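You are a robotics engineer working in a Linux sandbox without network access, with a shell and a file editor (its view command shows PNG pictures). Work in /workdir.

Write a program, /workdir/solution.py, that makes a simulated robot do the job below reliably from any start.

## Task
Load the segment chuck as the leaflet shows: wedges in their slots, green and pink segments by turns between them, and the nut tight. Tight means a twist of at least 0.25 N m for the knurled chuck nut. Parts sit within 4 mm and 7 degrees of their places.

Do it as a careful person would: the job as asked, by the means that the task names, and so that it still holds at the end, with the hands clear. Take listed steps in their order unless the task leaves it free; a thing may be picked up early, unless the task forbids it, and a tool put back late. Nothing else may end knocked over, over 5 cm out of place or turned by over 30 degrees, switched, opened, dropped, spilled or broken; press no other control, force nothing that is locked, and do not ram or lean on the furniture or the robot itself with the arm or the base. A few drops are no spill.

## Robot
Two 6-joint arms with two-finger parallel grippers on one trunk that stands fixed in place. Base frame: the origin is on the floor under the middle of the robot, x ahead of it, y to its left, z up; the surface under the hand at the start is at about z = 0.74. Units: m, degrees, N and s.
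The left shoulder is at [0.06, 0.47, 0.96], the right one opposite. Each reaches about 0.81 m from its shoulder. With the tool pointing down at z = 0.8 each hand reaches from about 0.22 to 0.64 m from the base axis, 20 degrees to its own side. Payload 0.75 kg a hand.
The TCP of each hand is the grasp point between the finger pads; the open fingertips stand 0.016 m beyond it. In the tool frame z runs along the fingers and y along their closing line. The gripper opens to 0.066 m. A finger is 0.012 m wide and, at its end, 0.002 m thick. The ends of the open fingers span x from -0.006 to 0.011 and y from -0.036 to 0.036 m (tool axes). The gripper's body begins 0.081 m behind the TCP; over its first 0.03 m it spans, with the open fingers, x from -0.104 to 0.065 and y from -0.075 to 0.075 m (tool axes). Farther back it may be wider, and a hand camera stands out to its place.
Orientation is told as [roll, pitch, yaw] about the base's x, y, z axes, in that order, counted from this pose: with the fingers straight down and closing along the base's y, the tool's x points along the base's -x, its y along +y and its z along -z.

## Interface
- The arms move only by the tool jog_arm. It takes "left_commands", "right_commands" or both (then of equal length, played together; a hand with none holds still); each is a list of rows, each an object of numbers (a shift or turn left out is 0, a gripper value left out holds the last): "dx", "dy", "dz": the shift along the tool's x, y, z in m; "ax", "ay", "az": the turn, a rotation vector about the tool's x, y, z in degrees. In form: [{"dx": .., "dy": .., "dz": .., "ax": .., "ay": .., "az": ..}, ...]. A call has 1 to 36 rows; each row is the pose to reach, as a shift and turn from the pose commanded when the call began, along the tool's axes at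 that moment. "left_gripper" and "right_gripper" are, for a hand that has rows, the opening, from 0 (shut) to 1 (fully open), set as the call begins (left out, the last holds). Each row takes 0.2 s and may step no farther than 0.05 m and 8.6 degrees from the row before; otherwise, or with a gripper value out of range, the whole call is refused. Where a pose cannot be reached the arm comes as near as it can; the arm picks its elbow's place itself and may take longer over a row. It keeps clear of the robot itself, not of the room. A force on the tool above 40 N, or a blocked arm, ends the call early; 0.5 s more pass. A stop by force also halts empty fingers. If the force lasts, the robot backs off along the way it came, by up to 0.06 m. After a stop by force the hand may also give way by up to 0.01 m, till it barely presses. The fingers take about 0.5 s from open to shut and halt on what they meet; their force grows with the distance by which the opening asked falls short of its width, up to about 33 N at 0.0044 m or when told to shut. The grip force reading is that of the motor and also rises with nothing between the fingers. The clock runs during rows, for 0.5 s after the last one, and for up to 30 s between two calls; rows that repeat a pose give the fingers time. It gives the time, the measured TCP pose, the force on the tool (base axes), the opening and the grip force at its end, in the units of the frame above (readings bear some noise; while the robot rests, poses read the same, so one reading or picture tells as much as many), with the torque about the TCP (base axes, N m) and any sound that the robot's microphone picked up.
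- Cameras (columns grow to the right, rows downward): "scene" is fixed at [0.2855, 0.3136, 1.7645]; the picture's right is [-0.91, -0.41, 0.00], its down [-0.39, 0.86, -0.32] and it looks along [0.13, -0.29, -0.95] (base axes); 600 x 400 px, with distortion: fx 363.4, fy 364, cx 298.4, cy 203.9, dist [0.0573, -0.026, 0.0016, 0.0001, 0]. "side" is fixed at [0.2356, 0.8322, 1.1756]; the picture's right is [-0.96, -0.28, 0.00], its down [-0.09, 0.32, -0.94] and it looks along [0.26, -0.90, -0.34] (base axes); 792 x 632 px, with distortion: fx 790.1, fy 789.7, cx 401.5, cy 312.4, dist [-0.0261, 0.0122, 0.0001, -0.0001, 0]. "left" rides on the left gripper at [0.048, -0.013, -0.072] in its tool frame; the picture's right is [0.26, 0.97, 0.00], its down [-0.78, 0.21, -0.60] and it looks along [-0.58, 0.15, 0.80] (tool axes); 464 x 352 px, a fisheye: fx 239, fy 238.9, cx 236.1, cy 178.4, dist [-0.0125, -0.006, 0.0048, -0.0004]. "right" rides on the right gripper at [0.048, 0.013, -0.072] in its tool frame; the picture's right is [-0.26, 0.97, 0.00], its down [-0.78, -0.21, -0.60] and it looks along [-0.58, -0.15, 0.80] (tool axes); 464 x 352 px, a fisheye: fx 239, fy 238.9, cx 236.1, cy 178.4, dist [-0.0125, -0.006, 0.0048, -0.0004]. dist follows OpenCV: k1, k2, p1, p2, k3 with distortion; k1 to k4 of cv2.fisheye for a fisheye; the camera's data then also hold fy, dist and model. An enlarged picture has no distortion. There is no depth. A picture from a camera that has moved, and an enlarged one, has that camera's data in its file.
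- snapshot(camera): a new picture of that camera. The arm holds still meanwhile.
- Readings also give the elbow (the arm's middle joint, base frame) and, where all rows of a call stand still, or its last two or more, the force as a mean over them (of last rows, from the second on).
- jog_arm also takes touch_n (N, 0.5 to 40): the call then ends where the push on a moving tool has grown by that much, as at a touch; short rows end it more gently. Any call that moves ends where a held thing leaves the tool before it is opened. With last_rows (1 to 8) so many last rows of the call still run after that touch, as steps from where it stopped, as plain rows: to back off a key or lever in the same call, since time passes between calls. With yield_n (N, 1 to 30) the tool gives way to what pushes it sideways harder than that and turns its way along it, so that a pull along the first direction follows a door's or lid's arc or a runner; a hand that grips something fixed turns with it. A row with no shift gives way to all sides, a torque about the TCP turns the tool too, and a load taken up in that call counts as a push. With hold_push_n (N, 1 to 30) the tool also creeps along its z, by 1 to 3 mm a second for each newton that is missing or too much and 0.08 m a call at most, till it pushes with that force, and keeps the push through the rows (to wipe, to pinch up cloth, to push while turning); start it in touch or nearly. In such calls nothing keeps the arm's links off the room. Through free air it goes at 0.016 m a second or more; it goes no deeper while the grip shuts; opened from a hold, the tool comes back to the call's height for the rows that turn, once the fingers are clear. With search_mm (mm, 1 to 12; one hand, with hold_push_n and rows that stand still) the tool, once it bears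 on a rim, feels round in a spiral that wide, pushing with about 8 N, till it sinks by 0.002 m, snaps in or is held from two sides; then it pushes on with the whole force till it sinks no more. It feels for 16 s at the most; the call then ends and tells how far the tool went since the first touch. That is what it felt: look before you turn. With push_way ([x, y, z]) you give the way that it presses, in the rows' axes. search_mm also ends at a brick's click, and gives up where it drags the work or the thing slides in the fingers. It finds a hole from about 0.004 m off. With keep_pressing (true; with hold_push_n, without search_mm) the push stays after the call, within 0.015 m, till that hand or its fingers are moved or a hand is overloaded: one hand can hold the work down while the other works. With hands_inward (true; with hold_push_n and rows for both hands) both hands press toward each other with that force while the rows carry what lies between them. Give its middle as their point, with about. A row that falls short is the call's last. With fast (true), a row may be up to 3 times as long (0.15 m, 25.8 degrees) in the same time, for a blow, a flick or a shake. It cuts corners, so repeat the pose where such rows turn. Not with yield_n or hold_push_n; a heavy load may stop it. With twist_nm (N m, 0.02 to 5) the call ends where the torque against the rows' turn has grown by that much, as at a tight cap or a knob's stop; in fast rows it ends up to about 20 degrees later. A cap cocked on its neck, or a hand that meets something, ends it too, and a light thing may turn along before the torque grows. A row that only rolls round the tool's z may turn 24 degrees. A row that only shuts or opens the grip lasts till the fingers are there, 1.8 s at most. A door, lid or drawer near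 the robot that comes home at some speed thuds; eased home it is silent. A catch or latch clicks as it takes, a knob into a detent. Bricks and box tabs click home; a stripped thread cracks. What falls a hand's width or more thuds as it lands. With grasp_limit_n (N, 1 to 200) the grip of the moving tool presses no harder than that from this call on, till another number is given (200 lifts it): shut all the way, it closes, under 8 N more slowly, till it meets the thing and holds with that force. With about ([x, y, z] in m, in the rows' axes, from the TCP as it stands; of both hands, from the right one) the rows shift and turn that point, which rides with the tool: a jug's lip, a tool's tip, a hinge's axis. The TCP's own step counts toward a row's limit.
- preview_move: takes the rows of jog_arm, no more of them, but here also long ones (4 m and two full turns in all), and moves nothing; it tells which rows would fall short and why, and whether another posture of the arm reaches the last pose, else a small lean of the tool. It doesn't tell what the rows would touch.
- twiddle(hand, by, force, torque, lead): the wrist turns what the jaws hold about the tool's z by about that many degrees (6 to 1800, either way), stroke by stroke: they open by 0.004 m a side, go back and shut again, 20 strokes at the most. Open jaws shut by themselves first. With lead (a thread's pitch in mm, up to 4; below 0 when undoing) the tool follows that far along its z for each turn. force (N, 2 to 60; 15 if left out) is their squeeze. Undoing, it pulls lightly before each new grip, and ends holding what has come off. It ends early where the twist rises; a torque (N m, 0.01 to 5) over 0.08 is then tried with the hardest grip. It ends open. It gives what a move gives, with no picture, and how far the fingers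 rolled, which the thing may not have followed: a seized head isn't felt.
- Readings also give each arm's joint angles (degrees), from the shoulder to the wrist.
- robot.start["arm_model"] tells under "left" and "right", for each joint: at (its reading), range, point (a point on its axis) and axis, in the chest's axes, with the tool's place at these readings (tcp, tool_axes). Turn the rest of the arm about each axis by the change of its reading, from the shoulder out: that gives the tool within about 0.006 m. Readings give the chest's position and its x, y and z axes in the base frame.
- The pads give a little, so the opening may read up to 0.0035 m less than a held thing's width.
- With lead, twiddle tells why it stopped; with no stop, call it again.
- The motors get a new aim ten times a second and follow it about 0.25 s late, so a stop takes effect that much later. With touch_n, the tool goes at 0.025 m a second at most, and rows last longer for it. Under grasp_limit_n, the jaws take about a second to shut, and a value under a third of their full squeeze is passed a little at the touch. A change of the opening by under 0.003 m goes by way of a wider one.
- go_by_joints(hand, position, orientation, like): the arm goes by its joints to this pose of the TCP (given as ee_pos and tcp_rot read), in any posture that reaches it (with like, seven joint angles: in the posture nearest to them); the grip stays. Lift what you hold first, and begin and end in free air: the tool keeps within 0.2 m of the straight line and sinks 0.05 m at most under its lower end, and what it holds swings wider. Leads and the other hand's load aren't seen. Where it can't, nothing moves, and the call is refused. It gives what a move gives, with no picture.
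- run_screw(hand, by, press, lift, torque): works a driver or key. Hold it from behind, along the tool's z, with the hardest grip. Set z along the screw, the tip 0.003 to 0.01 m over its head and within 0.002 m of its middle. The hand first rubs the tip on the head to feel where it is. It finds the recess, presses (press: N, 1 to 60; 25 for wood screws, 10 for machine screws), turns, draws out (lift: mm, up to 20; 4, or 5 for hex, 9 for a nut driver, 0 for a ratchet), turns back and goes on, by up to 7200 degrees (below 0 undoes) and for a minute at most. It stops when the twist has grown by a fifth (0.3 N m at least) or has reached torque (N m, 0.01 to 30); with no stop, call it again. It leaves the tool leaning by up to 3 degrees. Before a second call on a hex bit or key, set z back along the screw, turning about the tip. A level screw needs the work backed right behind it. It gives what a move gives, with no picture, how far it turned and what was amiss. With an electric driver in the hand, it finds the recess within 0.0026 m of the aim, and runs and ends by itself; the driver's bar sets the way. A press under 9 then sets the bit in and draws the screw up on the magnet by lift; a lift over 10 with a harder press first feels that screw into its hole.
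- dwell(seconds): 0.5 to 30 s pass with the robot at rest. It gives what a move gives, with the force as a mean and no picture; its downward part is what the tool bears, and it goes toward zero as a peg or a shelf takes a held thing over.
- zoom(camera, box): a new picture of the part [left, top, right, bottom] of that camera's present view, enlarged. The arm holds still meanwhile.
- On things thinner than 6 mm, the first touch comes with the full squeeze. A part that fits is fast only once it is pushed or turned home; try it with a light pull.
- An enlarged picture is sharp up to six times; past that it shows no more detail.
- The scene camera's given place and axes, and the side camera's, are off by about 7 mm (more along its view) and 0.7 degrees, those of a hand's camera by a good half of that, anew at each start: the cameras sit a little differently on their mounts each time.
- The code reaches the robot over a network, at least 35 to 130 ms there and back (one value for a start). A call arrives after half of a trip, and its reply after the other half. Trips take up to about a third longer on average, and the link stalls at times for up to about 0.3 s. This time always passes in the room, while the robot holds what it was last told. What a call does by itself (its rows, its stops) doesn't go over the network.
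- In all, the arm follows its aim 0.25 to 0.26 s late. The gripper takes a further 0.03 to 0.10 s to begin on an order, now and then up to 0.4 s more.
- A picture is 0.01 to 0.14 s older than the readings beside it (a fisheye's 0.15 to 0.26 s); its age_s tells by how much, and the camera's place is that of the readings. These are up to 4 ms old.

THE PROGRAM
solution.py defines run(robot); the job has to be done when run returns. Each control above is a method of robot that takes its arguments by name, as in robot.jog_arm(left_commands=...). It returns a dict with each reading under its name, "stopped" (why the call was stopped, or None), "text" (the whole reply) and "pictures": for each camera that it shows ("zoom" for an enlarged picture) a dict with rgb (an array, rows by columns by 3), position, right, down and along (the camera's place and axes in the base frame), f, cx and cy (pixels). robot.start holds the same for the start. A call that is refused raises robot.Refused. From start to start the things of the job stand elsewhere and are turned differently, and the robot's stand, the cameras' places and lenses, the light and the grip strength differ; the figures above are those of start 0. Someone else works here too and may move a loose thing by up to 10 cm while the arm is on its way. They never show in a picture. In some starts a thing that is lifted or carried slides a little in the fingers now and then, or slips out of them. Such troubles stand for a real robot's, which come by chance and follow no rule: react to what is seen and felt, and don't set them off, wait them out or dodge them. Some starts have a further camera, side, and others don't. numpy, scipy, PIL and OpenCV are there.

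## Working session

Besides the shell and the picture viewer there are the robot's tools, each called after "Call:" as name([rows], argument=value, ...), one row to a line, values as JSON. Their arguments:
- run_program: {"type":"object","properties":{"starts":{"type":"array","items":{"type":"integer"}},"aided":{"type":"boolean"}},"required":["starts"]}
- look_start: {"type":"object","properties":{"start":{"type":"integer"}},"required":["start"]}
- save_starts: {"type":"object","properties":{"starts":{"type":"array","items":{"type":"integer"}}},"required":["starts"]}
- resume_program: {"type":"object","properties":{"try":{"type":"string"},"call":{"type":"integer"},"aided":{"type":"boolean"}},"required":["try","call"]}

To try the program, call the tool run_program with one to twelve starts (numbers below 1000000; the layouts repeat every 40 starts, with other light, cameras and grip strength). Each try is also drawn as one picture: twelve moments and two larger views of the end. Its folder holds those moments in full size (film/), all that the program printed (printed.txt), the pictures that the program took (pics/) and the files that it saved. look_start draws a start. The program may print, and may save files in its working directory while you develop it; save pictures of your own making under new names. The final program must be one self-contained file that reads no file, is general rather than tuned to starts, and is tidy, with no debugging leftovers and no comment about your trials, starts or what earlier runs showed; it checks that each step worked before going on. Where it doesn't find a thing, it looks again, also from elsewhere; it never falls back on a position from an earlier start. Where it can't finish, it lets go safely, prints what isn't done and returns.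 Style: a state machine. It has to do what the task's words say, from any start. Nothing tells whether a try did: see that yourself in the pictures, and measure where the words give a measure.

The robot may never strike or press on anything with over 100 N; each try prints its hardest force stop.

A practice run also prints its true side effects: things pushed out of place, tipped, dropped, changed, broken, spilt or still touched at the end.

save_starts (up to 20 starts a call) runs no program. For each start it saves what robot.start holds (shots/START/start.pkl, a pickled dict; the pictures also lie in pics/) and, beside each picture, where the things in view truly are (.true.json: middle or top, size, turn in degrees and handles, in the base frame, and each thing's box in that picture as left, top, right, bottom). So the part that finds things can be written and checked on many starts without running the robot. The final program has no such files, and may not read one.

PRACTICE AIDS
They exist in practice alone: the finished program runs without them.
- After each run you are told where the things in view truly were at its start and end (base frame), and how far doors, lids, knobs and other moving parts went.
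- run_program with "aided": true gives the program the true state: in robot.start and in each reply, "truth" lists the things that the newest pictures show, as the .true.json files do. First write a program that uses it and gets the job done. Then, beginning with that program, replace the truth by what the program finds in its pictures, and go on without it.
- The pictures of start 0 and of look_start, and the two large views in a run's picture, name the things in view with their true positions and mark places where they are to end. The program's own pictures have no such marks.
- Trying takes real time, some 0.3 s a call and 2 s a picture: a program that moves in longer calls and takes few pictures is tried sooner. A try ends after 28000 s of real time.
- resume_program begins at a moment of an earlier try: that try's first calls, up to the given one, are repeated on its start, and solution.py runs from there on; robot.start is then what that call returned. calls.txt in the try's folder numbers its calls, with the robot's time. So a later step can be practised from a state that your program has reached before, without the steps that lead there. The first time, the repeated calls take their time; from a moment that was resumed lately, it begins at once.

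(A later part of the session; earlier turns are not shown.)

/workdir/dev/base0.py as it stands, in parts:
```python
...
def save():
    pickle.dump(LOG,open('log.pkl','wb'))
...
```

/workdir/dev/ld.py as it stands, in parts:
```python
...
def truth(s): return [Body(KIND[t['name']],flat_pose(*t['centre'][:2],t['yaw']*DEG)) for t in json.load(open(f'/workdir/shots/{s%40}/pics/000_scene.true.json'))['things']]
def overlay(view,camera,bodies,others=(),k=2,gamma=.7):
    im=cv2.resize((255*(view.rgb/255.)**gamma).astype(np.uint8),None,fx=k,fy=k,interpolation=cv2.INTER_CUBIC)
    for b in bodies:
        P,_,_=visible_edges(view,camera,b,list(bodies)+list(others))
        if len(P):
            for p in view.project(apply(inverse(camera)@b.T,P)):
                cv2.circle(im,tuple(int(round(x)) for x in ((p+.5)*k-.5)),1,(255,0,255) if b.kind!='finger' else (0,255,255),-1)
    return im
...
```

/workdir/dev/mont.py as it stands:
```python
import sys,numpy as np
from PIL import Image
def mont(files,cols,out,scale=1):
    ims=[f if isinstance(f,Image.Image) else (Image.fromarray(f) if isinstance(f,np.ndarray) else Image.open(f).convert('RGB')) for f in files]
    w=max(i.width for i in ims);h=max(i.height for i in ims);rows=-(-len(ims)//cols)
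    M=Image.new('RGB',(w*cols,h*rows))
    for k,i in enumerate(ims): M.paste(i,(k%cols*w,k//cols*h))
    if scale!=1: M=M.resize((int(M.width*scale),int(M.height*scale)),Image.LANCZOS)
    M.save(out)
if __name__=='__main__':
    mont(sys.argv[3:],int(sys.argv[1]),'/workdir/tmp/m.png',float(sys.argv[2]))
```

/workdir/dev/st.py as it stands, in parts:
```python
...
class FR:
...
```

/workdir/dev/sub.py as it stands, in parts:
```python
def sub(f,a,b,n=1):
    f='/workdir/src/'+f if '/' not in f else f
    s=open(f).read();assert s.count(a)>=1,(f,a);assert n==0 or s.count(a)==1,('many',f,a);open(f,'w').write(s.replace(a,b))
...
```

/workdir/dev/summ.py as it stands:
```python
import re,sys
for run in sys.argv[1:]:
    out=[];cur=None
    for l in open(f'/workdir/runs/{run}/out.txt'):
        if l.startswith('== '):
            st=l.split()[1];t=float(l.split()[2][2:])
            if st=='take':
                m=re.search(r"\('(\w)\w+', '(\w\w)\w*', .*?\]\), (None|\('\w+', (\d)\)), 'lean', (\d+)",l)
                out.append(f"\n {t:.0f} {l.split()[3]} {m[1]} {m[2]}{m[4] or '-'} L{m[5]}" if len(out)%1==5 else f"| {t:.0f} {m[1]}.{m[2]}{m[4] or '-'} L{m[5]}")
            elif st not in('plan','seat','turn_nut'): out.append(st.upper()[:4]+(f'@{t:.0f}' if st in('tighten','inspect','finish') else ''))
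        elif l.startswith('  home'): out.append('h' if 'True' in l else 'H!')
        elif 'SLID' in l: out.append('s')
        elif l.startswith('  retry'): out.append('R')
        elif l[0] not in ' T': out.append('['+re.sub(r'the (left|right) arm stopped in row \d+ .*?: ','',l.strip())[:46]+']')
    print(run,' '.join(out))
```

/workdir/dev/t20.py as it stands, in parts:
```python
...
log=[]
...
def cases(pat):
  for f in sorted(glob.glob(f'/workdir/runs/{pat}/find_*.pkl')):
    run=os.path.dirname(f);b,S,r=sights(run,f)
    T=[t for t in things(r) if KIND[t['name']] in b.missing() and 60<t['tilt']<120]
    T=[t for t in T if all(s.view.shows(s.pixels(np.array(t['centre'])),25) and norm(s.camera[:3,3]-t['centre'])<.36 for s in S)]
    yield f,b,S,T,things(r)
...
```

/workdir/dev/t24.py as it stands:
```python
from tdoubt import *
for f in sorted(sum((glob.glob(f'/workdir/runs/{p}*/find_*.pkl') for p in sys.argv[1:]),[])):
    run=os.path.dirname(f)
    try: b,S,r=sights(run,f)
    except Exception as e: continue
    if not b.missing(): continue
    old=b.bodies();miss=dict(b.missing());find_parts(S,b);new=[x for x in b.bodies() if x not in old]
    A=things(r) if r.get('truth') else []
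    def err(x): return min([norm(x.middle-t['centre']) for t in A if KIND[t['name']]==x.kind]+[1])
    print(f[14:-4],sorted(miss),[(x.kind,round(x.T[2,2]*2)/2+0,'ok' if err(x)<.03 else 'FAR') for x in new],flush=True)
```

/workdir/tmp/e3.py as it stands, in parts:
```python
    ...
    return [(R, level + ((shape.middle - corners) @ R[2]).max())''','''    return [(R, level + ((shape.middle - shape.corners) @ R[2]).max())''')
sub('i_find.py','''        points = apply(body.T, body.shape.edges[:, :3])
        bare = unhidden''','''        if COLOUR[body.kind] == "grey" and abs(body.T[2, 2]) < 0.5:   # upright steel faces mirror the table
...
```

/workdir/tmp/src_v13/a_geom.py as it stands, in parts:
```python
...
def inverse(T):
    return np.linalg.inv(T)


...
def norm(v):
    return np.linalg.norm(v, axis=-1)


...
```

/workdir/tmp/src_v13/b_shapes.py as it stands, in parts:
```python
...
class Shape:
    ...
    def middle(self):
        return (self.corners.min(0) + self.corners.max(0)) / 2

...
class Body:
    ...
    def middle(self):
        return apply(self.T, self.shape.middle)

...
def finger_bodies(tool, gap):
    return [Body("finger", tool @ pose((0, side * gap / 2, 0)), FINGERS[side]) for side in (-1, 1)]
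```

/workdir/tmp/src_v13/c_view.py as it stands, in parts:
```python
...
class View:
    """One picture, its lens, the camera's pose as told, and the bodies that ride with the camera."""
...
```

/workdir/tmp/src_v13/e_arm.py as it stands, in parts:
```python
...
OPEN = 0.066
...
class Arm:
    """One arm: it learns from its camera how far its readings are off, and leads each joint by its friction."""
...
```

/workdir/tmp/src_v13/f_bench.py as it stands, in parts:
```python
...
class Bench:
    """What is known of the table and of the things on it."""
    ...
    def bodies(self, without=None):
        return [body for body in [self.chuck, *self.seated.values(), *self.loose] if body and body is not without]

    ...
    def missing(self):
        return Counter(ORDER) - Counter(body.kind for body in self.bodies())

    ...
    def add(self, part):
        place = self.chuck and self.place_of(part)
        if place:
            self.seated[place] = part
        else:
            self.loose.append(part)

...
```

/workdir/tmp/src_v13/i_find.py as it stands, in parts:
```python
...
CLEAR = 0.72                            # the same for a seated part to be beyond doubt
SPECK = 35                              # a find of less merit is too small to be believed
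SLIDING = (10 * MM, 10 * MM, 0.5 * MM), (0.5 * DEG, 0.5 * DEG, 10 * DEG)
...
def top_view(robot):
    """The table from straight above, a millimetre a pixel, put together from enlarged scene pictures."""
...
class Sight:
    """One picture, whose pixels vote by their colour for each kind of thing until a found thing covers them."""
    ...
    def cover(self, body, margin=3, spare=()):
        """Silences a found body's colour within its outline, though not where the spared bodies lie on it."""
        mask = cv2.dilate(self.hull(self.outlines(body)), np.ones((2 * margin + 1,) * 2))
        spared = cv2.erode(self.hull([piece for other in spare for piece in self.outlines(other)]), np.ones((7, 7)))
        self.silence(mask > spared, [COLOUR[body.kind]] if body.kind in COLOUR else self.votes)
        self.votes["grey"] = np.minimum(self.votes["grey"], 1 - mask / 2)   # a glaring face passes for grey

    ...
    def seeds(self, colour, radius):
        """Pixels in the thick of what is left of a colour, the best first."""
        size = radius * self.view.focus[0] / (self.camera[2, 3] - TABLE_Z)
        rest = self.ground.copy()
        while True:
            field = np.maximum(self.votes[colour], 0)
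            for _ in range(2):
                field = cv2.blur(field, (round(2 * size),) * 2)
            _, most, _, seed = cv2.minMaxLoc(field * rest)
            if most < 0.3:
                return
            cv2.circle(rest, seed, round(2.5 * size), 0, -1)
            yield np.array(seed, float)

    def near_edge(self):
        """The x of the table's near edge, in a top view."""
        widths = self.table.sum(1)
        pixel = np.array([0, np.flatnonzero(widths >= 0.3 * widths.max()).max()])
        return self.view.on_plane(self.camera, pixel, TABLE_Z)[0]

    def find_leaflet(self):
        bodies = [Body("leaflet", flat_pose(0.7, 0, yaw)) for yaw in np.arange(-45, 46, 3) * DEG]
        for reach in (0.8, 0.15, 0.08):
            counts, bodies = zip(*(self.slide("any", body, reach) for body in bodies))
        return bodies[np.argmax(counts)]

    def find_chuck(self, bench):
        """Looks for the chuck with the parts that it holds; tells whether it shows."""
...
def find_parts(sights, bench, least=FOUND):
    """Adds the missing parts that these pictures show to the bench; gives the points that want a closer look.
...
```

```bash
cd /workdir; ls runs/044_start372 runs/044_start372/film; ls runs/044_start372/pics | wc -l; ls runs/044_start372/pics | tail -5; head -c 600 runs/044_start372/printed.txt; ls dev/slips.py dev/summ.py; cat dev/slips.py
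```

```text
runs/044_start372:
calls.txt
film
film.png
pics
printed.txt
solution.py

runs/044_start372/film:
00_0s.png
01_51s.png
02_108s.png
03_180s.png
04_293s.png
05_465s.png
06_640s.png
07_901s.png
08_1110s.png
09_1366s.png
10_1598s.png
11_1892s.png
798
983_right.png
991_right.json
991_right.png
998_right.json
998_right.png
Trouble: the collar does not show as it should.
Trouble: the collar does not show as it should.
Trouble: the collar does not show as it should.
Trouble: the collar does not show as it should.
Trouble: the collar does not show as it should.
Trouble: the collar does not show as it should.
Done: the nut is tight at 0.39 N m.
dev/slips.py
dev/summ.py
import pickle,glob,re,sys,numpy as np
for run in sorted(sum((glob.glob(f'/workdir/runs/{p}_*') for p in sys.argv[1:]),[])):
    try: L=pickle.load(open(run+'/log.pkl','rb'))
    except Exception: continue
    g=None
    for i,(n,k,r) in enumerate(L):
        if n!='jog_arm': continue
        s='left' if 'left_commands' in k else 'right'
        if k.get(s+'_gripper')==0: g=(r['t'],np.array(r[s+'_ee_pos']),r[s+'_finger_gap'],i);lost=False
        elif s+'_gripper' in k: g=None
        if g and g[2]>.01 and not lost and (r[s+'_finger_gap']<.005 or 'left the tool' in (r.get('stopped') or '')):
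            lost=True;p=np.array(r[s+'_ee_pos'])
            print(run[14:],i,s[0],f'w{g[2]*1e3:.0f} dt {r["t"]-g[0]:.1f} calls {i-g[3]} dz {(p-g[1])[2]*1e3:.0f} dxy {np.linalg.norm((p-g[1])[:2])*1e3:.0f} gap {r[s+"_finger_gap"]*1e3:.0f}',(r.get('stopped') or '')[:18],'thud' in r['text'],len(k[s+'_commands']))
```

View /workdir/runs/044_start372/film.png

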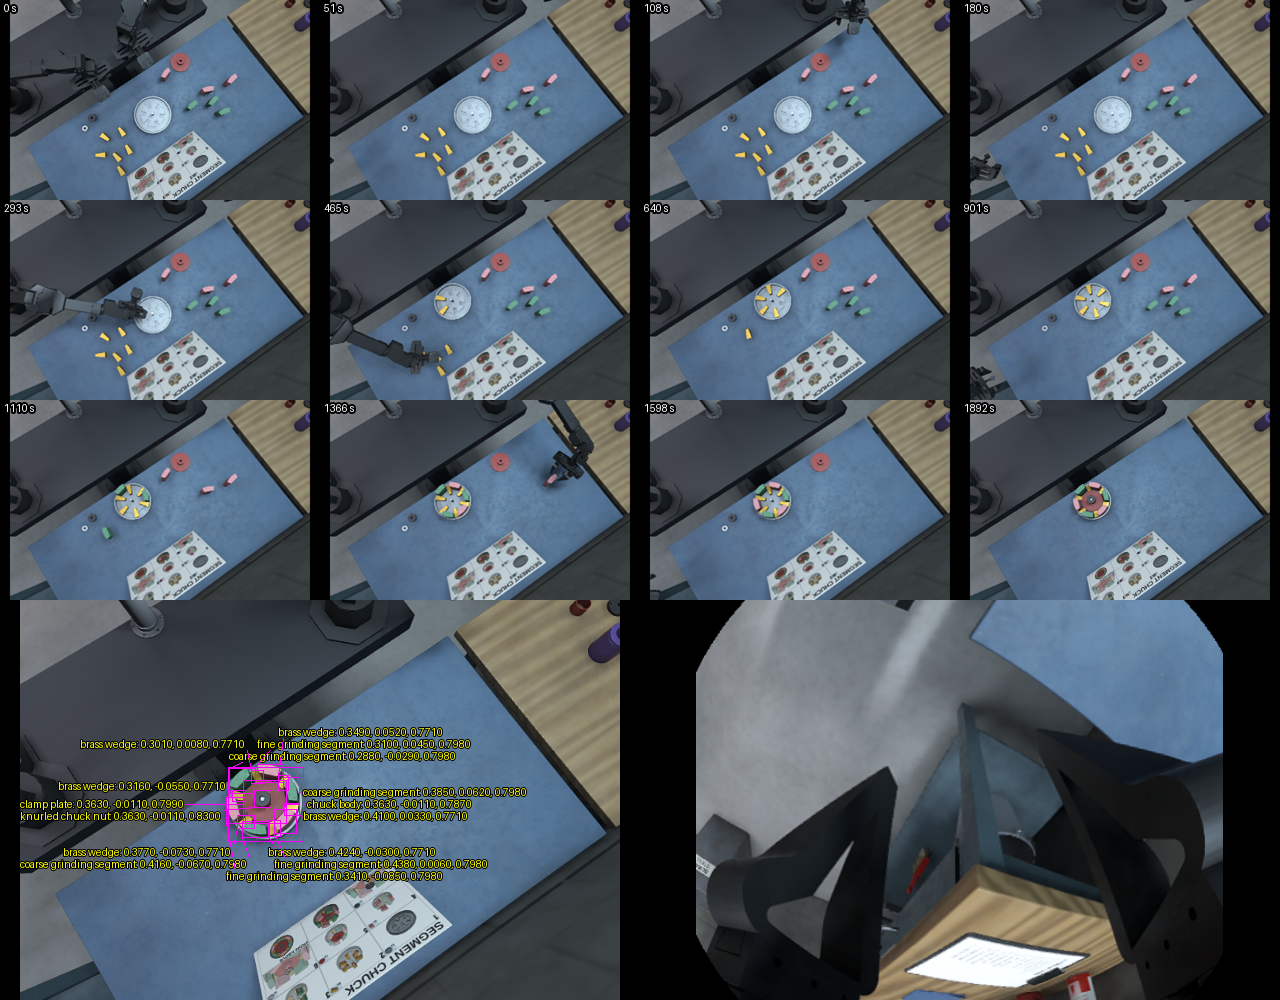

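```bash
cd /workdir && sed -n 1,125p runs/044_start372/calls.txt | cut -c1-110 | awk '{printf "%s | ", $0} NR%3==0{print ""}' | cut -c1-260 | head -45; ls runs/044_start372/pics | grep png | head -60 | tr '\n' ' '; cat runs/044_start372/pics/$(ls runs/044_start372/pics | grep json | sed -n 30p)
```

```text
1 5.4 s jog_arm | 2 10.1 s jog_arm | 3 10.2 s zoom | 
4 10.4 s zoom | 5 10.8 s zoom | 6 11.0 s zoom | 
7 11.3 s zoom | 8 11.5 s zoom | 9 11.7 s zoom | 
10 11.9 s zoom | 11 12.2 s zoom | 12 22.1 s jog_arm | 
13 22.2 s snapshot | 14 27.4 s jog_arm | 15 27.4 s snapshot | 
16 32.7 s jog_arm | 17 37.9 s jog_arm | 18 38.0 s snapshot | 
19 43.2 s jog_arm | 20 43.3 s snapshot | 21 47.8 s jog_arm | 
22 47.9 s snapshot | 23 51.5 s jog_arm | 24 51.6 s snapshot | 
25 61.7 s jog_arm | 26 61.8 s snapshot | 27 65.6 s jog_arm | 
28 65.7 s snapshot | 29 74.2 s jog_arm | 30 74.3 s snapshot | 
31 78.2 s jog_arm | 32 78.3 s snapshot | 33 84.4 s jog_arm | 
34 84.4 s snapshot | 35 88.3 s jog_arm | 36 88.4 s snapshot | 
37 93.8 s jog_arm | 38 99.0 s jog_arm | 39 99.1 s snapshot | 
40 102.8 s jog_arm | 41 102.8 s snapshot | 42 108.1 s jog_arm | 
43 108.2 s snapshot | 44 112.0 s jog_arm | 45 112.1 s snapshot | 
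46 115.7 s jog_arm | 47 115.8 s snapshot | 48 119.5 s jog_arm | 
49 119.6 s snapshot | 50 124.7 s jog_arm | 51 124.8 s snapshot | 
52 128.4 s jog_arm | 53 128.5 s snapshot | 54 132.1 s jog_arm | 
55 132.2 s snapshot | 56 135.8 s jog_arm | 57 135.9 s snapshot | 
58 140.6 s jog_arm | 59 144.6 s jog_arm | 60 144.7 s snapshot | 
61 148.4 s jog_arm | 62 148.5 s snapshot | 63 157.9 s jog_arm | 
64 160.9 s jog_arm | 65 161.0 s snapshot | 66 162.1 s dwell | 
67 163.2 s dwell | 68 164.0 s jog_arm | 69 166.0 s jog_arm | 
70 170.6 s jog_arm | 71 170.7 s zoom | 72 170.9 s zoom | 
73 171.2 s zoom | 74 171.4 s zoom | 75 171.7 s zoom | 
76 171.9 s zoom | 77 172.1 s zoom | 78 172.3 s zoom | 
79 172.6 s zoom | 80 179.8 s jog_arm | 81 179.9 s snapshot | 
82 183.3 s jog_arm | 83 183.4 s snapshot | 84 193.5 s jog_arm | 
85 193.6 s snapshot | 86 197.4 s jog_arm | 87 197.5 s snapshot | 
88 206.2 s jog_arm | 89 206.3 s snapshot | 90 210.1 s jog_arm | 
91 210.2 s snapshot | 92 217.4 s jog_arm | 93 217.5 s snapshot | 
94 221.4 s jog_arm | 95 221.4 s snapshot | 96 229.1 s jog_arm | 
97 234.3 s jog_arm | 98 234.4 s snapshot | 99 237.9 s jog_arm | 
100 238.0 s snapshot | 101 244.4 s jog_arm | 102 244.5 s snapshot | 
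103 248.2 s jog_arm | 104 248.2 s snapshot | 105 251.8 s jog_arm | 
106 251.9 s snapshot | 107 255.7 s jog_arm | 108 255.8 s snapshot | 
109 260.8 s jog_arm | 110 260.9 s snapshot | 111 264.6 s jog_arm | 
112 264.7 s snapshot | 113 268.4 s jog_arm | 114 268.5 s snapshot | 
115 272.1 s jog_arm | 116 272.2 s snapshot | 117 276.9 s jog_arm | 
118 280.9 s jog_arm | 119 281.0 s snapshot | 120 284.8 s jog_arm | 
121 284.8 s snapshot | 122 288.8 s jog_arm | 123 288.9 s snapshot | 
124 290.8 s jog_arm | 125 290.9 s snapshot | 
000_left.png 000_right.png 000_scene.png 000_side.png 004_zoom.png 005_zoom.png 007_zoom.png 008_zoom.png 009_zoom.png 010_zoom.png 011_zoom.png 012_zoom.png 013_zoom.png 016_left.png 019_left.png 024_right.png 027_right.png 029_right.png 032_right.png 035_right.png 037_right.png 040_right.png 042_right.png 045_right.png 047_right.png 052_left.png 054_left.png 057_left.png 059_left.png 062_left.png 064_left.png 067_left.png 069_left.png 072_left.png 074_left.png 078_right.png 081_right.png 085_right.png 092_zoom.png 093_zoom.png 094_zoom.png 095_zoom.png 096_zoom.png 097_zoom.png 098_zoom.png 099_zoom.png 1005_right.png 100_zoom.png 1012_right.png 1017_right.png 1022_right.png 1028_right.png 103_right.png 1045_right.png 105_right.png 1061_right.png 1064_zoom.png 1065_zoom.png 1066_zoom.png 1067_zoom.png {"position": [0.4682, 0.5207, 0.9754], "right": [0.3036, 0.9519, -0.0416], "down": [0.7815, -0.2238, 0.5824], "along": [0.5451, -0.2093, -0.8118], "f": 239.0, "cx": 236.1, "cy": 178.4, "fy": 238.9, "dist": [-0.0125, -0.006, 0.0048, -0.0004], "model": "fisheye", "age_s": 0.23}
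```

```bash
cd /workdir && P=runs/044_start372/pics; python3 dev/mont.py 4 0.75 $P/029_right.png $P/032_right.png $P/035_right.png $P/037_right.png $P/040_right.png $P/042_right.png $P/045_right.png $P/047_right.png $P/078_right.png $P/081_right.png $P/085_right.png $P/103_right.png; for n in 029 032 035 037 040 042 045 047 078 081 085 103; do python3 -c "
import json;d=json.load(open('$P/${n}_right.json'));print('$n',d['position'],d['along'])"; done
```

```text
029 [0.3352, -0.4672, 0.9773] [0.2268, -0.5005, -0.8355]
032 [0.2721, -0.621, 0.977] [0.6034, -0.0013, -0.7974]
035 [0.3544, -0.5076, 0.9839] [-0.1451, -0.5522, -0.821]
037 [0.2485, -0.5592, 0.9788] [0.5166, -0.2867, -0.8069]
040 [0.4305, -0.5043, 0.9794] [-0.0977, -0.5587, -0.8236]
042 [0.3356, -0.5711, 0.9826] [0.5516, -0.2271, -0.8026]
045 [0.3763, -0.6808, 0.9789] [0.5354, 0.3141, -0.7841]
047 [0.3789, -0.5639, 0.9887] [0.4458, -0.4012, -0.8002]
078 [0.2202, -0.1783, 0.9948] [0.598, 0.0174, -0.8013]
081 [0.3388, -0.3052, 0.9793] [0.254, 0.5513, -0.7947]
085 [0.549, -0.5725, 0.879] [-0.4946, -0.8546, -0.1578]
103 [0.3605, -0.4792, 0.9854] [0.2528, -0.5184, -0.817]
```

View /workdir/tmp/m.png

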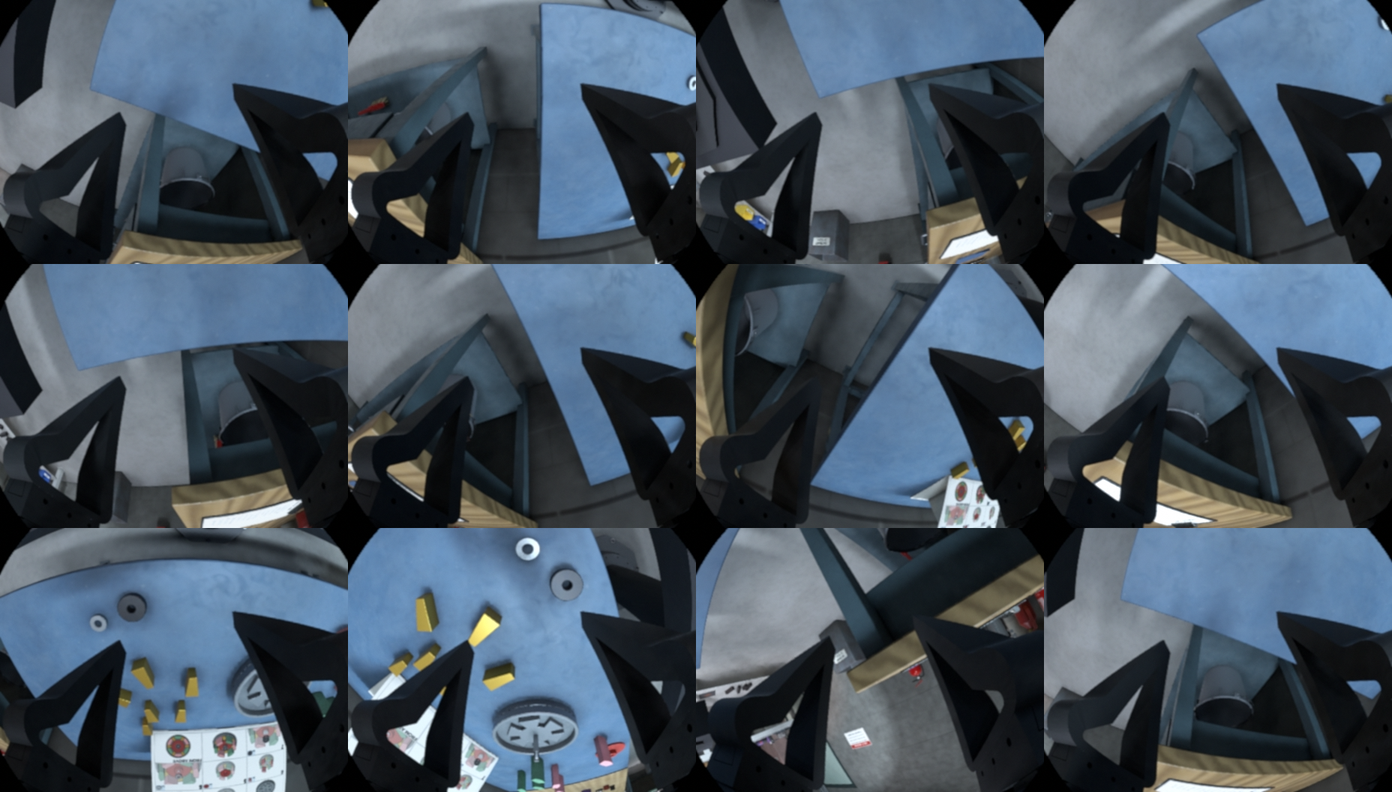

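```bash
cd /workdir/dev && cat > t29.py <<'E'
from ld import *
import ld
from PIL import Image
def pic(f):
    d=json.load(open(f[:-4]+'.json'));d['rgb']=np.array(Image.open(f).convert('RGB'));return d
def files(run,pat): return sorted(glob.glob(f'/workdir/runs/{run}/pics/*_{pat}.png'),key=lambda f:int(f.split('/')[-1].split('_')[0]))
class ZR:
    def __init__(s,run,k):
        s.start={'pictures':{'scene':pic(files(run,'scene')[0])}};s.z=files(run,'zoom')[9*k:9*k+9]
    def zoom(s,**k): return {'pictures':{'zoom':pic(s.z.pop(0))}}
def survey(run,k,b=None):
    b=b or Bench();V=top_view(ZR(run,k));sight=Sight(V,V.told);b.edge,b.leaflet,b.loose=sight.near_edge(),sight.find_leaflet(),[];sight.cover(b.leaflet,10)
    ok=sight.find_chuck(b);h=find_parts([sight],b);return b,sight,h
if __name__=='__main__':
    tg=try_guess
    def logged(sights,bench,body,freedom):
        r=tg(sights,bench,body,freedom)
        if body.kind in('collar','nut'): print('  ',body.kind,(r.body.middle*1e3).round(),f'z {r.body.T[2,2]:.2f} merit {r.merit:.0f} sup {r.support:.2f}')
        return r
    ld.try_guess=logged
    b,s,h=survey(sys.argv[1],int(sys.argv[2]));print(dict(b.missing()),h)
    Image.fromarray(np.r_[s.view.rgb,np.dstack([np.uint8(s.votes['grey']*127+128)]*3)]).resize((1020,1320)).save('../tmp/m.png')
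E
python3 t29.py 044_start372 0 | awk '{c[$0]++; if(c[$0]==1) print}' | head -60; SRC=/workdir/tmp/src_v12 python3 t29.py 044_start372 0
```

```text
   nut [ 418. -606.  749.] z 1.00 merit 0 sup 0.00
   nut [ 417. -609.  749.] z -1.00 merit 0 sup 0.00
   nut [ 419. -600.  761.] z 0.00 merit 0 sup 0.00
   nut [ 418. -606.  761.] z 0.00 merit 0 sup 0.00
   nut [ 398. -607.  749.] z 1.00 merit 0 sup 0.00
   nut [ 399. -609.  749.] z -1.00 merit 0 sup 0.00
   nut [ 389. -599.  761.] z 0.00 merit 0 sup 0.00
   nut [ 400. -605.  761.] z -0.00 merit 0 sup 0.00
   nut [ 379. -607.  749.] z 1.00 merit 0 sup 0.00
   nut [ 379. -609.  749.] z -1.00 merit 0 sup 0.00
   nut [ 369. -599.  761.] z 0.00 merit 0 sup 0.00
   nut [ 385. -605.  761.] z -0.00 merit 0 sup 0.00
   collar [ 424. -607.  744.] z 1.00 merit 0 sup 0.00
   collar [ 426. -600.  755.] z 0.00 merit 0 sup 0.00
   collar [ 426. -600.  755.] z -0.00 merit 0 sup 0.00
   collar [ 421. -621.  755.] z 0.00 merit 0 sup 0.00
   collar [ 421. -622.  755.] z -0.00 merit 0 sup 0.00
   collar [ 431. -603.  755.] z -0.00 merit 0 sup 0.00
   collar [ 422. -616.  744.] z 1.00 merit 0 sup 0.00
   collar [ 418. -636.  755.] z 0.00 merit 0 sup 0.00
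   collar [ 418. -635.  755.] z -0.00 merit 0 sup 0.00
   collar [ 433. -613.  755.] z -0.00 merit 63 sup 0.56
   collar [ 425. -602.  755.] z 0.00 merit 0 sup 0.00
   collar [ 425. -602.  755.] z -0.00 merit 0 sup 0.00
   collar [ 421. -620.  755.] z 0.00 merit 0 sup 0.00
{'collar': 1, 'nut': 1} [array([ 0.42, -0.6 ,  0.77])]
   nut [ 418. -606.  752.] z 1.00 merit 0 sup 0.00
   nut [ 418. -606.  752.] z 1.00 merit 0 sup 0.00
   nut [ 418. -606.  752.] z 1.00 merit 0 sup 0.00
   nut [ 418. -606.  752.] z 1.00 merit 0 sup 0.00
   nut [ 418. -606.  752.] z 1.00 merit 0 sup 0.00
   nut [ 418. -606.  752.] z 1.00 merit 0 sup 0.00
   nut [ 400. -607.  752.] z 1.00 merit 0 sup 0.00
   collar [ 424. -607.  745.] z 1.00 merit 0 sup 0.00
   collar [ 424. -607.  745.] z 1.00 merit 0 sup 0.00
   collar [ 424. -607.  745.] z 1.00 merit 0 sup 0.00
   collar [ 422. -616.  745.] z 1.00 merit 0 sup 0.00
   collar [ 424. -607.  745.] z 1.00 merit 0 sup 0.00
   collar [ 424. -607.  745.] z 1.00 merit 0 sup 0.00
   collar [ 424. -607.  745.] z 1.00 merit 0 sup 0.00
{'collar': 1, 'nut': 1} [array([ 0.42, -0.6 ,  0.77])]
```

View /workdir/tmp/m.png

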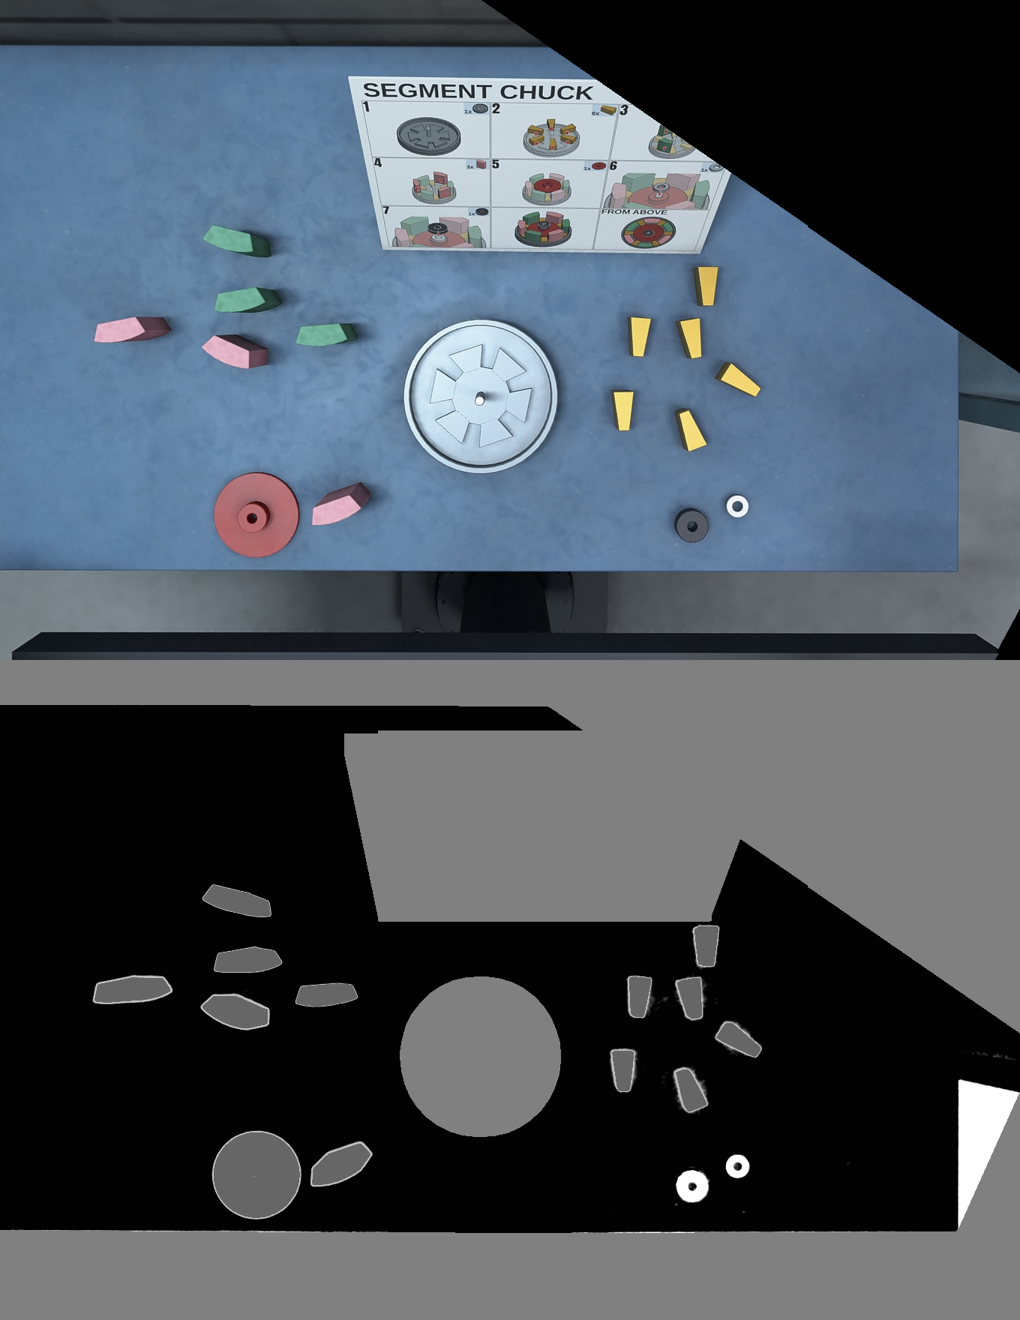

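```bash
cd /workdir/dev; grep -n "def picture" -A14 ../src/e_arm.py; cat > t30.py <<'E'
from t29 import *
import copy
from st import FR
run='044_start372'
b0,_,_=survey(run,0);b0.loose=[p for p in b0.loose if p.kind not in('nut','collar')]
class R0: start=pickle.load(open('/workdir/shots/12/start.pkl','rb'))
arms={s:Arm(R0,s) for s in('left','right')}
F=sorted(files(run,'left')+files(run,'right'),key=lambda f:int(f.split('/')[-1].split('_')[0]))
def sight(f):
    v=View(pic(f));a=arms[f.split('_')[-1][:-4]];v.riders=finger_bodies(inverse(a.mount),OPEN);return Sight(v,v.told)
tg=try_guess;log=[]
def logged(sights,bench,body,freedom):
    r=tg(sights,bench,body,freedom);log.append(r);return r
ld.try_guess=logged
ims=[]
for f,g in zip(F,F[1:]):
    n,m=(int(x.split('/')[-1].split('_')[0]) for x in(f,g))
    if not(int(sys.argv[1])<n<int(sys.argv[2])) or m-n>3 or f.split('_')[-1]!=g.split('_')[-1]: continue
    b=copy.copy(b0);b.loose=list(b0.loose);S=[sight(f),sight(g)];find_parts(S,b)
    for x in b.loose[len(b0.loose):]:
        r=[r for r in log if r.body is x][0];print(n,m,x.kind,x.middle.round(3),f'z {x.T[2,2]:.1f} merit {r.merit:.0f} sup {r.support:.2f}')
        if x.middle[1]<-.45 or x.middle[1]>0: ims+=[overlay(s.view,s.camera,[x],k=1) for s in S]
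ims and mont(ims[:8],4,'../tmp/m.png',.75)
E
python3 t30.py 28 160
```

```text
143:    def picture(self):
144-        view = View(self.robot.snapshot(camera=self.side)["pictures"][self.side])
145-        if self.mount_support < 0.85 and not self.load:
146-            self.fit_mount(view)
147-        view.riders = finger_bodies(inverse(self.mount), self.gap)
148-        return view
149-
150-    # -- moving
151-
152-    def send(self, commands, gap=None):
153-        """Runs the motors through these joint angles; a gap is set as they start."""
154-        fingers = {} if gap is None else {self.side + "_gripper": float(np.clip(gap / OPEN, 0, 1))}
155-        self.shut = self.shut if gap is None else gap == 0
156-        while len(commands):
157-            start = self.chain.forward(self.command)
35 37 collar [ 0.49 -0.64  0.76] z -0.0 merit 37 sup 0.70
78 81 nut [ 0.31 -0.23  0.75] z 1.0 merit 1078 sup 0.86
78 81 collar [ 0.32 -0.3   0.74] z 1.0 merit 551 sup 0.90
148 150 nut [ 0.31 -0.24  0.75] z 1.0 merit 1073 sup 0.85
150 152 nut [ 0.31 -0.24  0.75] z 1.0 merit 500 sup 0.80
150 152 collar [ 0.33 -0.3   0.74] z 1.0 merit 493 sup 0.99
```

```bash
cd /workdir/dev && cat > t31.py <<'E'
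from t20 import *
out=[]
for pat in ('042*','043*'):
  for f,b,S,T,A in cases(pat):
    if not A or not {'collar','nut'}&set(b.missing()): continue
    log.clear();old=b.bodies();find_parts(S,b);new=[x for x in b.bodies() if x not in old]
    for x in new:
        g=[g for g,_ in log if g.body is x][0];ok=min([norm(x.middle-t['centre']) for t in A if KIND[t['name']]==x.kind]+[1])<.05
        out.append((x.kind,abs(round(x.T[2,2])),ok,round(g.merit),round(g.support,2)))
for key in sorted({o[:3] for o in out}): print(key,sorted((o[3],float(o[4])) for o in out if o[:3]==key)[:30])
E
python3 t31.py; python3 t30.py 28 36
```

```text
('collar', 0, np.True_) [(40, 0.72), (89, 0.66), (89, 0.66), (100, 0.72), (101, 0.73), (107, 0.69), (112, 0.76), (114, 0.71), (114, 0.75), (117, 0.73), (123, 0.74), (123, 0.78), (126, 0.76), (128, 0.76), (130, 0.76), (130, 0.79), (133, 0.77), (134, 0.76), (139, 0.76), (140, 0.73), (140, 0.74), (145, 0.78), (147, 0.77), (150, 0.78), (152, 0.74), (157, 0.73), (161, 0.75), (166, 0.7), (166, 0.79), (177, 0.8)]
('nut', 0, np.True_) [(68, 0.8), (74, 0.8), (75, 0.81), (166, 0.79), (170, 0.8), (179, 0.85), (204, 0.86), (212, 0.86), (261, 0.85), (297, 0.85), (307, 0.86), (323, 0.85), (325, 0.85), (333, 0.78), (343, 0.86), (347, 0.85), (349, 0.84), (354, 0.8), (362, 0.85), (371, 0.88), (379, 0.8), (419, 0.74), (431, 0.74), (455, 0.75), (464, 0.84), (471, 0.84), (474, 0.83), (480, 0.83), (484, 0.87), (486, 0.83)]
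('nut', 1, np.True_) [(331, 0.87), (781, 0.87), (832, 0.87), (1180, 0.88)]
35 37 collar [ 0.49 -0.64  0.76] z -0.0 merit 37 sup 0.70
```

View /workdir/tmp/m.png

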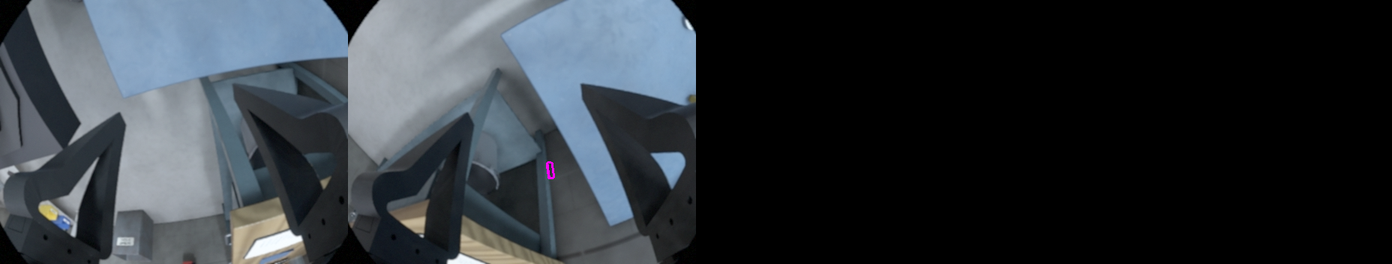

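```bash
cd /workdir/dev && python3 - <<'E'
from sub import *
sub('i_find.py','SPECK = 35 ','SPECK = 60 ')
sub('i_find.py','''        """Pixels in the thick of what is left of a colour, the best first."""
''','''        """Pixels in the thick of what is left of a colour; patches come before wide stretches of it."""
''')
sub('i_find.py','''            field = np.maximum(self.votes[colour], 0)
            for _ in range(2):
                field = cv2.blur(field, (round(2 * size),) * 2)
            _, most, _, seed = cv2.minMaxLoc(field * rest)
            if most < 0.3:
                return
''','''            field = np.maximum(self.votes[colour], 0)
            around = cv2.blur(field, (round(10 * size),) * 2)
            for _ in range(2):
                field = cv2.blur(field, (round(2 * size),) * 2)
            _, most, _, seed = cv2.minMaxLoc((1 + field - around) * (field > 0.3) * rest)
            if most <= 0:
                return
''')
E
python3 t29.py 044_start372 0 | tail -22; python3 t30.py 28 160
(timeout 500 python3 ttop.py 039 > ../tmp/tt39.txt 2>&1 & timeout 500 python3 ttop.py 035 > ../tmp/tt35.txt 2>&1 & wait); (timeout 570 python3 t24.py 031 033 035 039 > ../tmp/f13.txt 2>&1 & (cd ..; python3 dev/t20.py '04[23]*' > tmp/t20.txt 2>&1) & wait);  cd ..; diff tmp/tt39.txt tmp/tt39o.txt; diff tmp/tt35.txt tmp/tt35o.txt; diff tmp/f13.txt tmp/f12.txt; cat tmp/t20.txt
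```

```text
   nut [ 313. -599.  761.] z 0.00 merit 0 sup 0.00
   nut [ 302. -240.  750.] z -1.00 merit 266 sup 0.63
   nut [ 303. -239.  749.] z 1.00 merit 849 sup 0.93
   nut [ 303. -239.  761.] z -0.00 merit 0 sup 0.00
   nut [ 300. -243.  761.] z 0.00 merit 123 sup 0.51
   collar [ 300. -608.  744.] z 1.00 merit 0 sup 0.00
   collar [ 289. -600.  755.] z -0.00 merit 0 sup 0.00
   collar [ 290. -599.  755.] z 0.00 merit 0 sup 0.00
   collar [ 315. -602.  755.] z 0.00 merit 0 sup 0.00
   collar [ 315. -608.  744.] z 1.00 merit 0 sup 0.00
   collar [ 300. -599.  755.] z -0.00 merit 0 sup 0.00
   collar [ 300. -599.  755.] z 0.00 merit 0 sup 0.00
   collar [ 326. -602.  755.] z 0.00 merit 0 sup 0.00
   collar [ 424. -607.  744.] z 1.00 merit 0 sup 0.00
   collar [ 426. -600.  755.] z 0.00 merit 0 sup 0.00
   collar [ 426. -600.  755.] z -0.00 merit 0 sup 0.00
   collar [ 426. -600.  755.] z 0.00 merit 0 sup 0.00
   collar [ 327. -300.  744.] z 1.00 merit 394 sup 0.91
   collar [ 327. -301.  755.] z 0.00 merit 54 sup 0.50
   collar [ 327. -301.  755.] z -0.00 merit 53 sup 0.50
   collar [ 329. -301.  755.] z 0.00 merit 47 sup 0.49
{} []
78 81 nut [ 0.31 -0.23  0.75] z 1.0 merit 1081 sup 0.86
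78 81 collar [ 0.32 -0.3   0.74] z 1.0 merit 551 sup 0.90
148 150 nut [ 0.31 -0.24  0.75] z 1.0 merit 1072 sup 0.85
150 152 nut [ 0.31 -0.24  0.75] z 1.0 merit 500 sup 0.80
150 152 collar [ 0.33 -0.3   0.74] z 1.0 merit 493 sup 0.99
0a1,3
> 039_start350/top_011 True 1.00 0 {'pink': 1} odd {} false [] 3
> 039_start350/top_075 True 1.00 0 {'pink': 1} odd {} false [] 3
> 039_start350/top_251 True 0.83 6 {'pink': 1} odd {} false [] 3
11c11
< 035_start340/top_465 True 0.76 12 {'collar': 1} odd {} false [] 1
---
> 035_start340/top_465 True 0.00 12 {'collar': 1} odd {} false [] 1
Counter({('nut', True): 60, ('collar', True): 34, ('collar', False): 23})
```

```bash
cd /workdir/dev && cat > t32.py <<'E'
from t29 import *
for run in sorted(sum((glob.glob(f'/workdir/runs/{p}_*') for p in sys.argv[1:]),[])):
    run=run.split('/')[-1]
    if len(files(run,'zoom'))<9: continue
    b,s,h=survey(run,0);T=truth(int(run.split('start')[1]))
    bad=[x.kind for x in b.bodies() if min(norm((x.middle-t.middle)[:2]) for t in T if t.kind==x.kind)>.035]
    print(run,dict(b.missing()),bad,flush=True)
E
(timeout 560 python3 t32.py 023 026 027 040 044 > ../tmp/a.txt 2>&1 & SRC=/workdir/tmp/src_v12 timeout 560 python3 t32.py 023 026 027 040 044 > ../tmp/b.txt 2>&1 & wait); wc -l ../tmp/a.txt ../tmp/b.txt; echo new; grep -v '{} \[\]' ../tmp/a.txt; echo old; grep -v '{} \[\]' ../tmp/b.txt
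```

```text
  60 ../tmp/a.txt
  60 ../tmp/b.txt
 120 total
new
027_start310 {'pink': 2} []
old
027_start310 {'pink': 2} []
040_start361 {'nut': 1} []
040_start369 {'collar': 1} []
044_start372 {'collar': 1, 'nut': 1} []
```

```bash
cd /workdir && cat > dev/judge.py <<'E'
import numpy as np,sys
# one line a start: n, then x y z(mm) yaw of: chuck, w g w p w g w p w g w p, plate, collar, nut
for line in sys.stdin:
    if not line.strip(): continue
    v=list(map(float,line.split()));n=int(v[0]);A=np.array(v[1:]).reshape(16,4);c=A[0];K='wgwpwgwpwgwp';E=[];slots=set();pock={}
    for k,a in zip(K,A[1:13]):
        off=0 if k=='w' else 30;d=a[:2]-c[:2];i=round((np.degrees(np.arctan2(d[1],d[0]))-c[3]-off)/60);ang=c[3]+off+60*i
        r=64 if k=='w' else 77;p=c[:2]+r*np.array([np.cos(np.radians(ang)),np.sin(np.radians(ang))])
        E.append((np.hypot(np.linalg.norm(a[:2]-p),a[2]-(771 if k=='w' else 798)),abs((a[3]-ang+180)%360-180)))
        slots.add(i%6) if k=='w' else pock.update({i%6:k})
    for a,z in zip(A[13:],(799,816,830)): E.append((np.hypot(np.linalg.norm(a[:2]-c[:2]),a[2]-z),0))
    E=np.array(E);print(n,f'worst {E[:,0].max():.1f} mm {E[:,1].max():.0f} deg, slots {len(slots)},',''.join(pock.get(i,'-') for i in range(6)))
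E
python3 dev/judge.py <<'E'
372 363 -11 787 102 410 33 771 43 288 -29 798 -168 424 -30 771 -17 310 45 798 132 349 52 771 103 385 62 798 72 377 -73 771 -77 438 6 798 13 316 -55 771 -137 416 -67 798 -47 301 8 771 163 341 -85 798 -108 363 -11 799 0 363 -10 816 0 363 -11 830 0
373 353 23 787 174 391 74 771 54 425 54 798 24 328 81 771 114 362 99 798 84 417 15 771 -6 345 -55 798 -97 379 -37 771 -67 415 -24 798 -36 316 -30 771 -125 292 68 798 144 291 29 771 174 283 -10 798 -156 353 22 799 0 354 23 816 0 353 23 830 0
374 361 -53 787 -84 419 -79 771 -24 329 -124 798 -114 353 11 771 97 406 -116 798 -53 413 -16 771 36 316 9 798 127 309 -92 771 -144 284 -63 798 -174 367 -117 771 -85 438 -45 798 6 303 -28 771 156 392 17 798 66 361 -54 799 0 361 -53 816 0 361 -53 830 0
375 380 -17 787 -101 440 3 771 19 355 55 798 109 331 25 771 138 406 -90 798 -70 320 -38 771 -160 330 -76 798 -131 368 -79 771 -100 305 -3 798 169 429 -59 771 -41 456 -32 798 -11 392 45 771 79 430 40 798 49 380 -18 799 0 380 -17 816 0 380 -17 830 0
376 362 -5 787 176 398 49 771 56 358 -82 798 -93 299 0 771 176 427 -47 798 -34 327 -57 771 -123 298 38 798 146 426 -9 771 -3 369 72 798 86 391 -62 771 -63 432 29 798 26 335 53 771 117 294 -38 798 -154 362 -5 799 0 363 -4 816 0 362 -5 830 0
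377 339 -24 787 -136 323 38 771 105 264 -44 798 -166 384 22 771 45 285 31 798 134 293 -68 771 -135 394 -78 798 -45 355 -86 771 -76 318 -98 798 -106 277 -6 771 164 359 50 798 74 401 -41 771 -15 413 -5 798 14 338 -24 799 0 339 -23 816 0 339 -24 830 0
378 387 -30 787 -89 444 -60 771 -28 465 -28 798 1 387 34 771 91 429 -95 798 -58 443 3 771 31 347 36 798 121 331 1 771 151 310 -33 798 -179 389 -94 771 -88 350 -98 798 -119 334 -63 771 -148 425 36 798 61 387 -31 799 0 388 -31 816 0 387 -30 830 0
379 366 -13 787 -109 429 -1 771 11 381 -88 798 -79 387 48 771 71 309 -65 798 -139 408 -62 771 -49 293 10 798 162 303 -26 771 -168 351 62 798 101 346 -73 771 -108 425 37 798 41 323 35 771 131 440 -37 798 -19 365 -13 799 0 366 -12 816 0 366 -13 830 0
380 345 -32 787 -172 369 27 771 68 417 -61 798 -22 385 -82 771 -52 356 -109 798 -82 306 18 771 127 285 -81 798 -142 409 -24 771 8 274 -3 798 158 282 -41 771 -172 335 43 798 98 322 -91 771 -112 407 14 798 38 345 -33 799 0 345 -32 816 0 345 -32 830 0
381 358 -26 787 113 333 33 771 114 420 -73 798 -37 383 -84 771 -67 295 20 798 144 396 26 771 54 287 -58 798 -157 422 -35 771 -7 350 -104 798 -96 294 -18 771 174 367 51 798 83 320 -78 771 -126 430 3 798 23 358 -27 799 0 358 -27 816 0 358 -26 830 0
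382 357 -17 787 -29 413 15 771 31 320 -85 798 -119 357 47 771 91 280 -20 798 -179 303 -51 771 -149 435 -16 798 1 302 14 771 151 395 50 798 61 414 -48 771 -29 318 48 798 121 358 -82 771 -89 398 -82 798 -59 357 -18 799 0 357 -17 816 0 357 -17 830 0
383 384 -6 787 -85 443 -32 771 -24 430 -68 798 -54 436 32 771 36 340 57 798 125 378 57 771 96 415 65 798 66 390 -69 771 -84 353 -77 798 -114 331 -43 771 -145 307 -13 798 -175 326 21 771 156 461 1 798 6 385 -6 799 0 385 -5 816 0 384 -6 830 0
E
cat > dev/ends.py <<'E'
from t29 import *
ims=[]
for run in sorted(glob.glob(f'/workdir/runs/{sys.argv[1]}_*')):
    run=run.split('/')[-1];z=ZR(run,0);z.z=files(run,'zoom')[-9:];V=top_view(z);im=np.ascontiguousarray(V.rgb[500:800,550:850]);cv2.putText(im,run[-3:],(4,20),0,.7,(255,255,0),2);ims.append(im)
mont(ims,4,'/workdir/tmp/m.png',1.1)
E
cd dev && python3 ends.py 044
```

```text
372 worst 2.0 mm 1 deg, slots 6, pgpgpg
373 worst 1.8 mm 1 deg, slots 6, pgpgpg
374 worst 2.0 mm 1 deg, slots 6, pgpgpg
375 worst 1.2 mm 1 deg, slots 6, pgpgpg
376 worst 1.6 mm 1 deg, slots 6, pgpgpg
377 worst 2.1 mm 1 deg, slots 6, pgpgpg
378 worst 2.5 mm 1 deg, slots 6, pgpgpg
379 worst 2.1 mm 1 deg, slots 6, gpgpgp
380 worst 1.9 mm 1 deg, slots 6, gpgpgp
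381 worst 2.1 mm 1 deg, slots 6, pgpgpg
382 worst 1.7 mm 0 deg, slots 6, gpgpgp
383 worst 2.1 mm 1 deg, slots 6, gpgpgp
```

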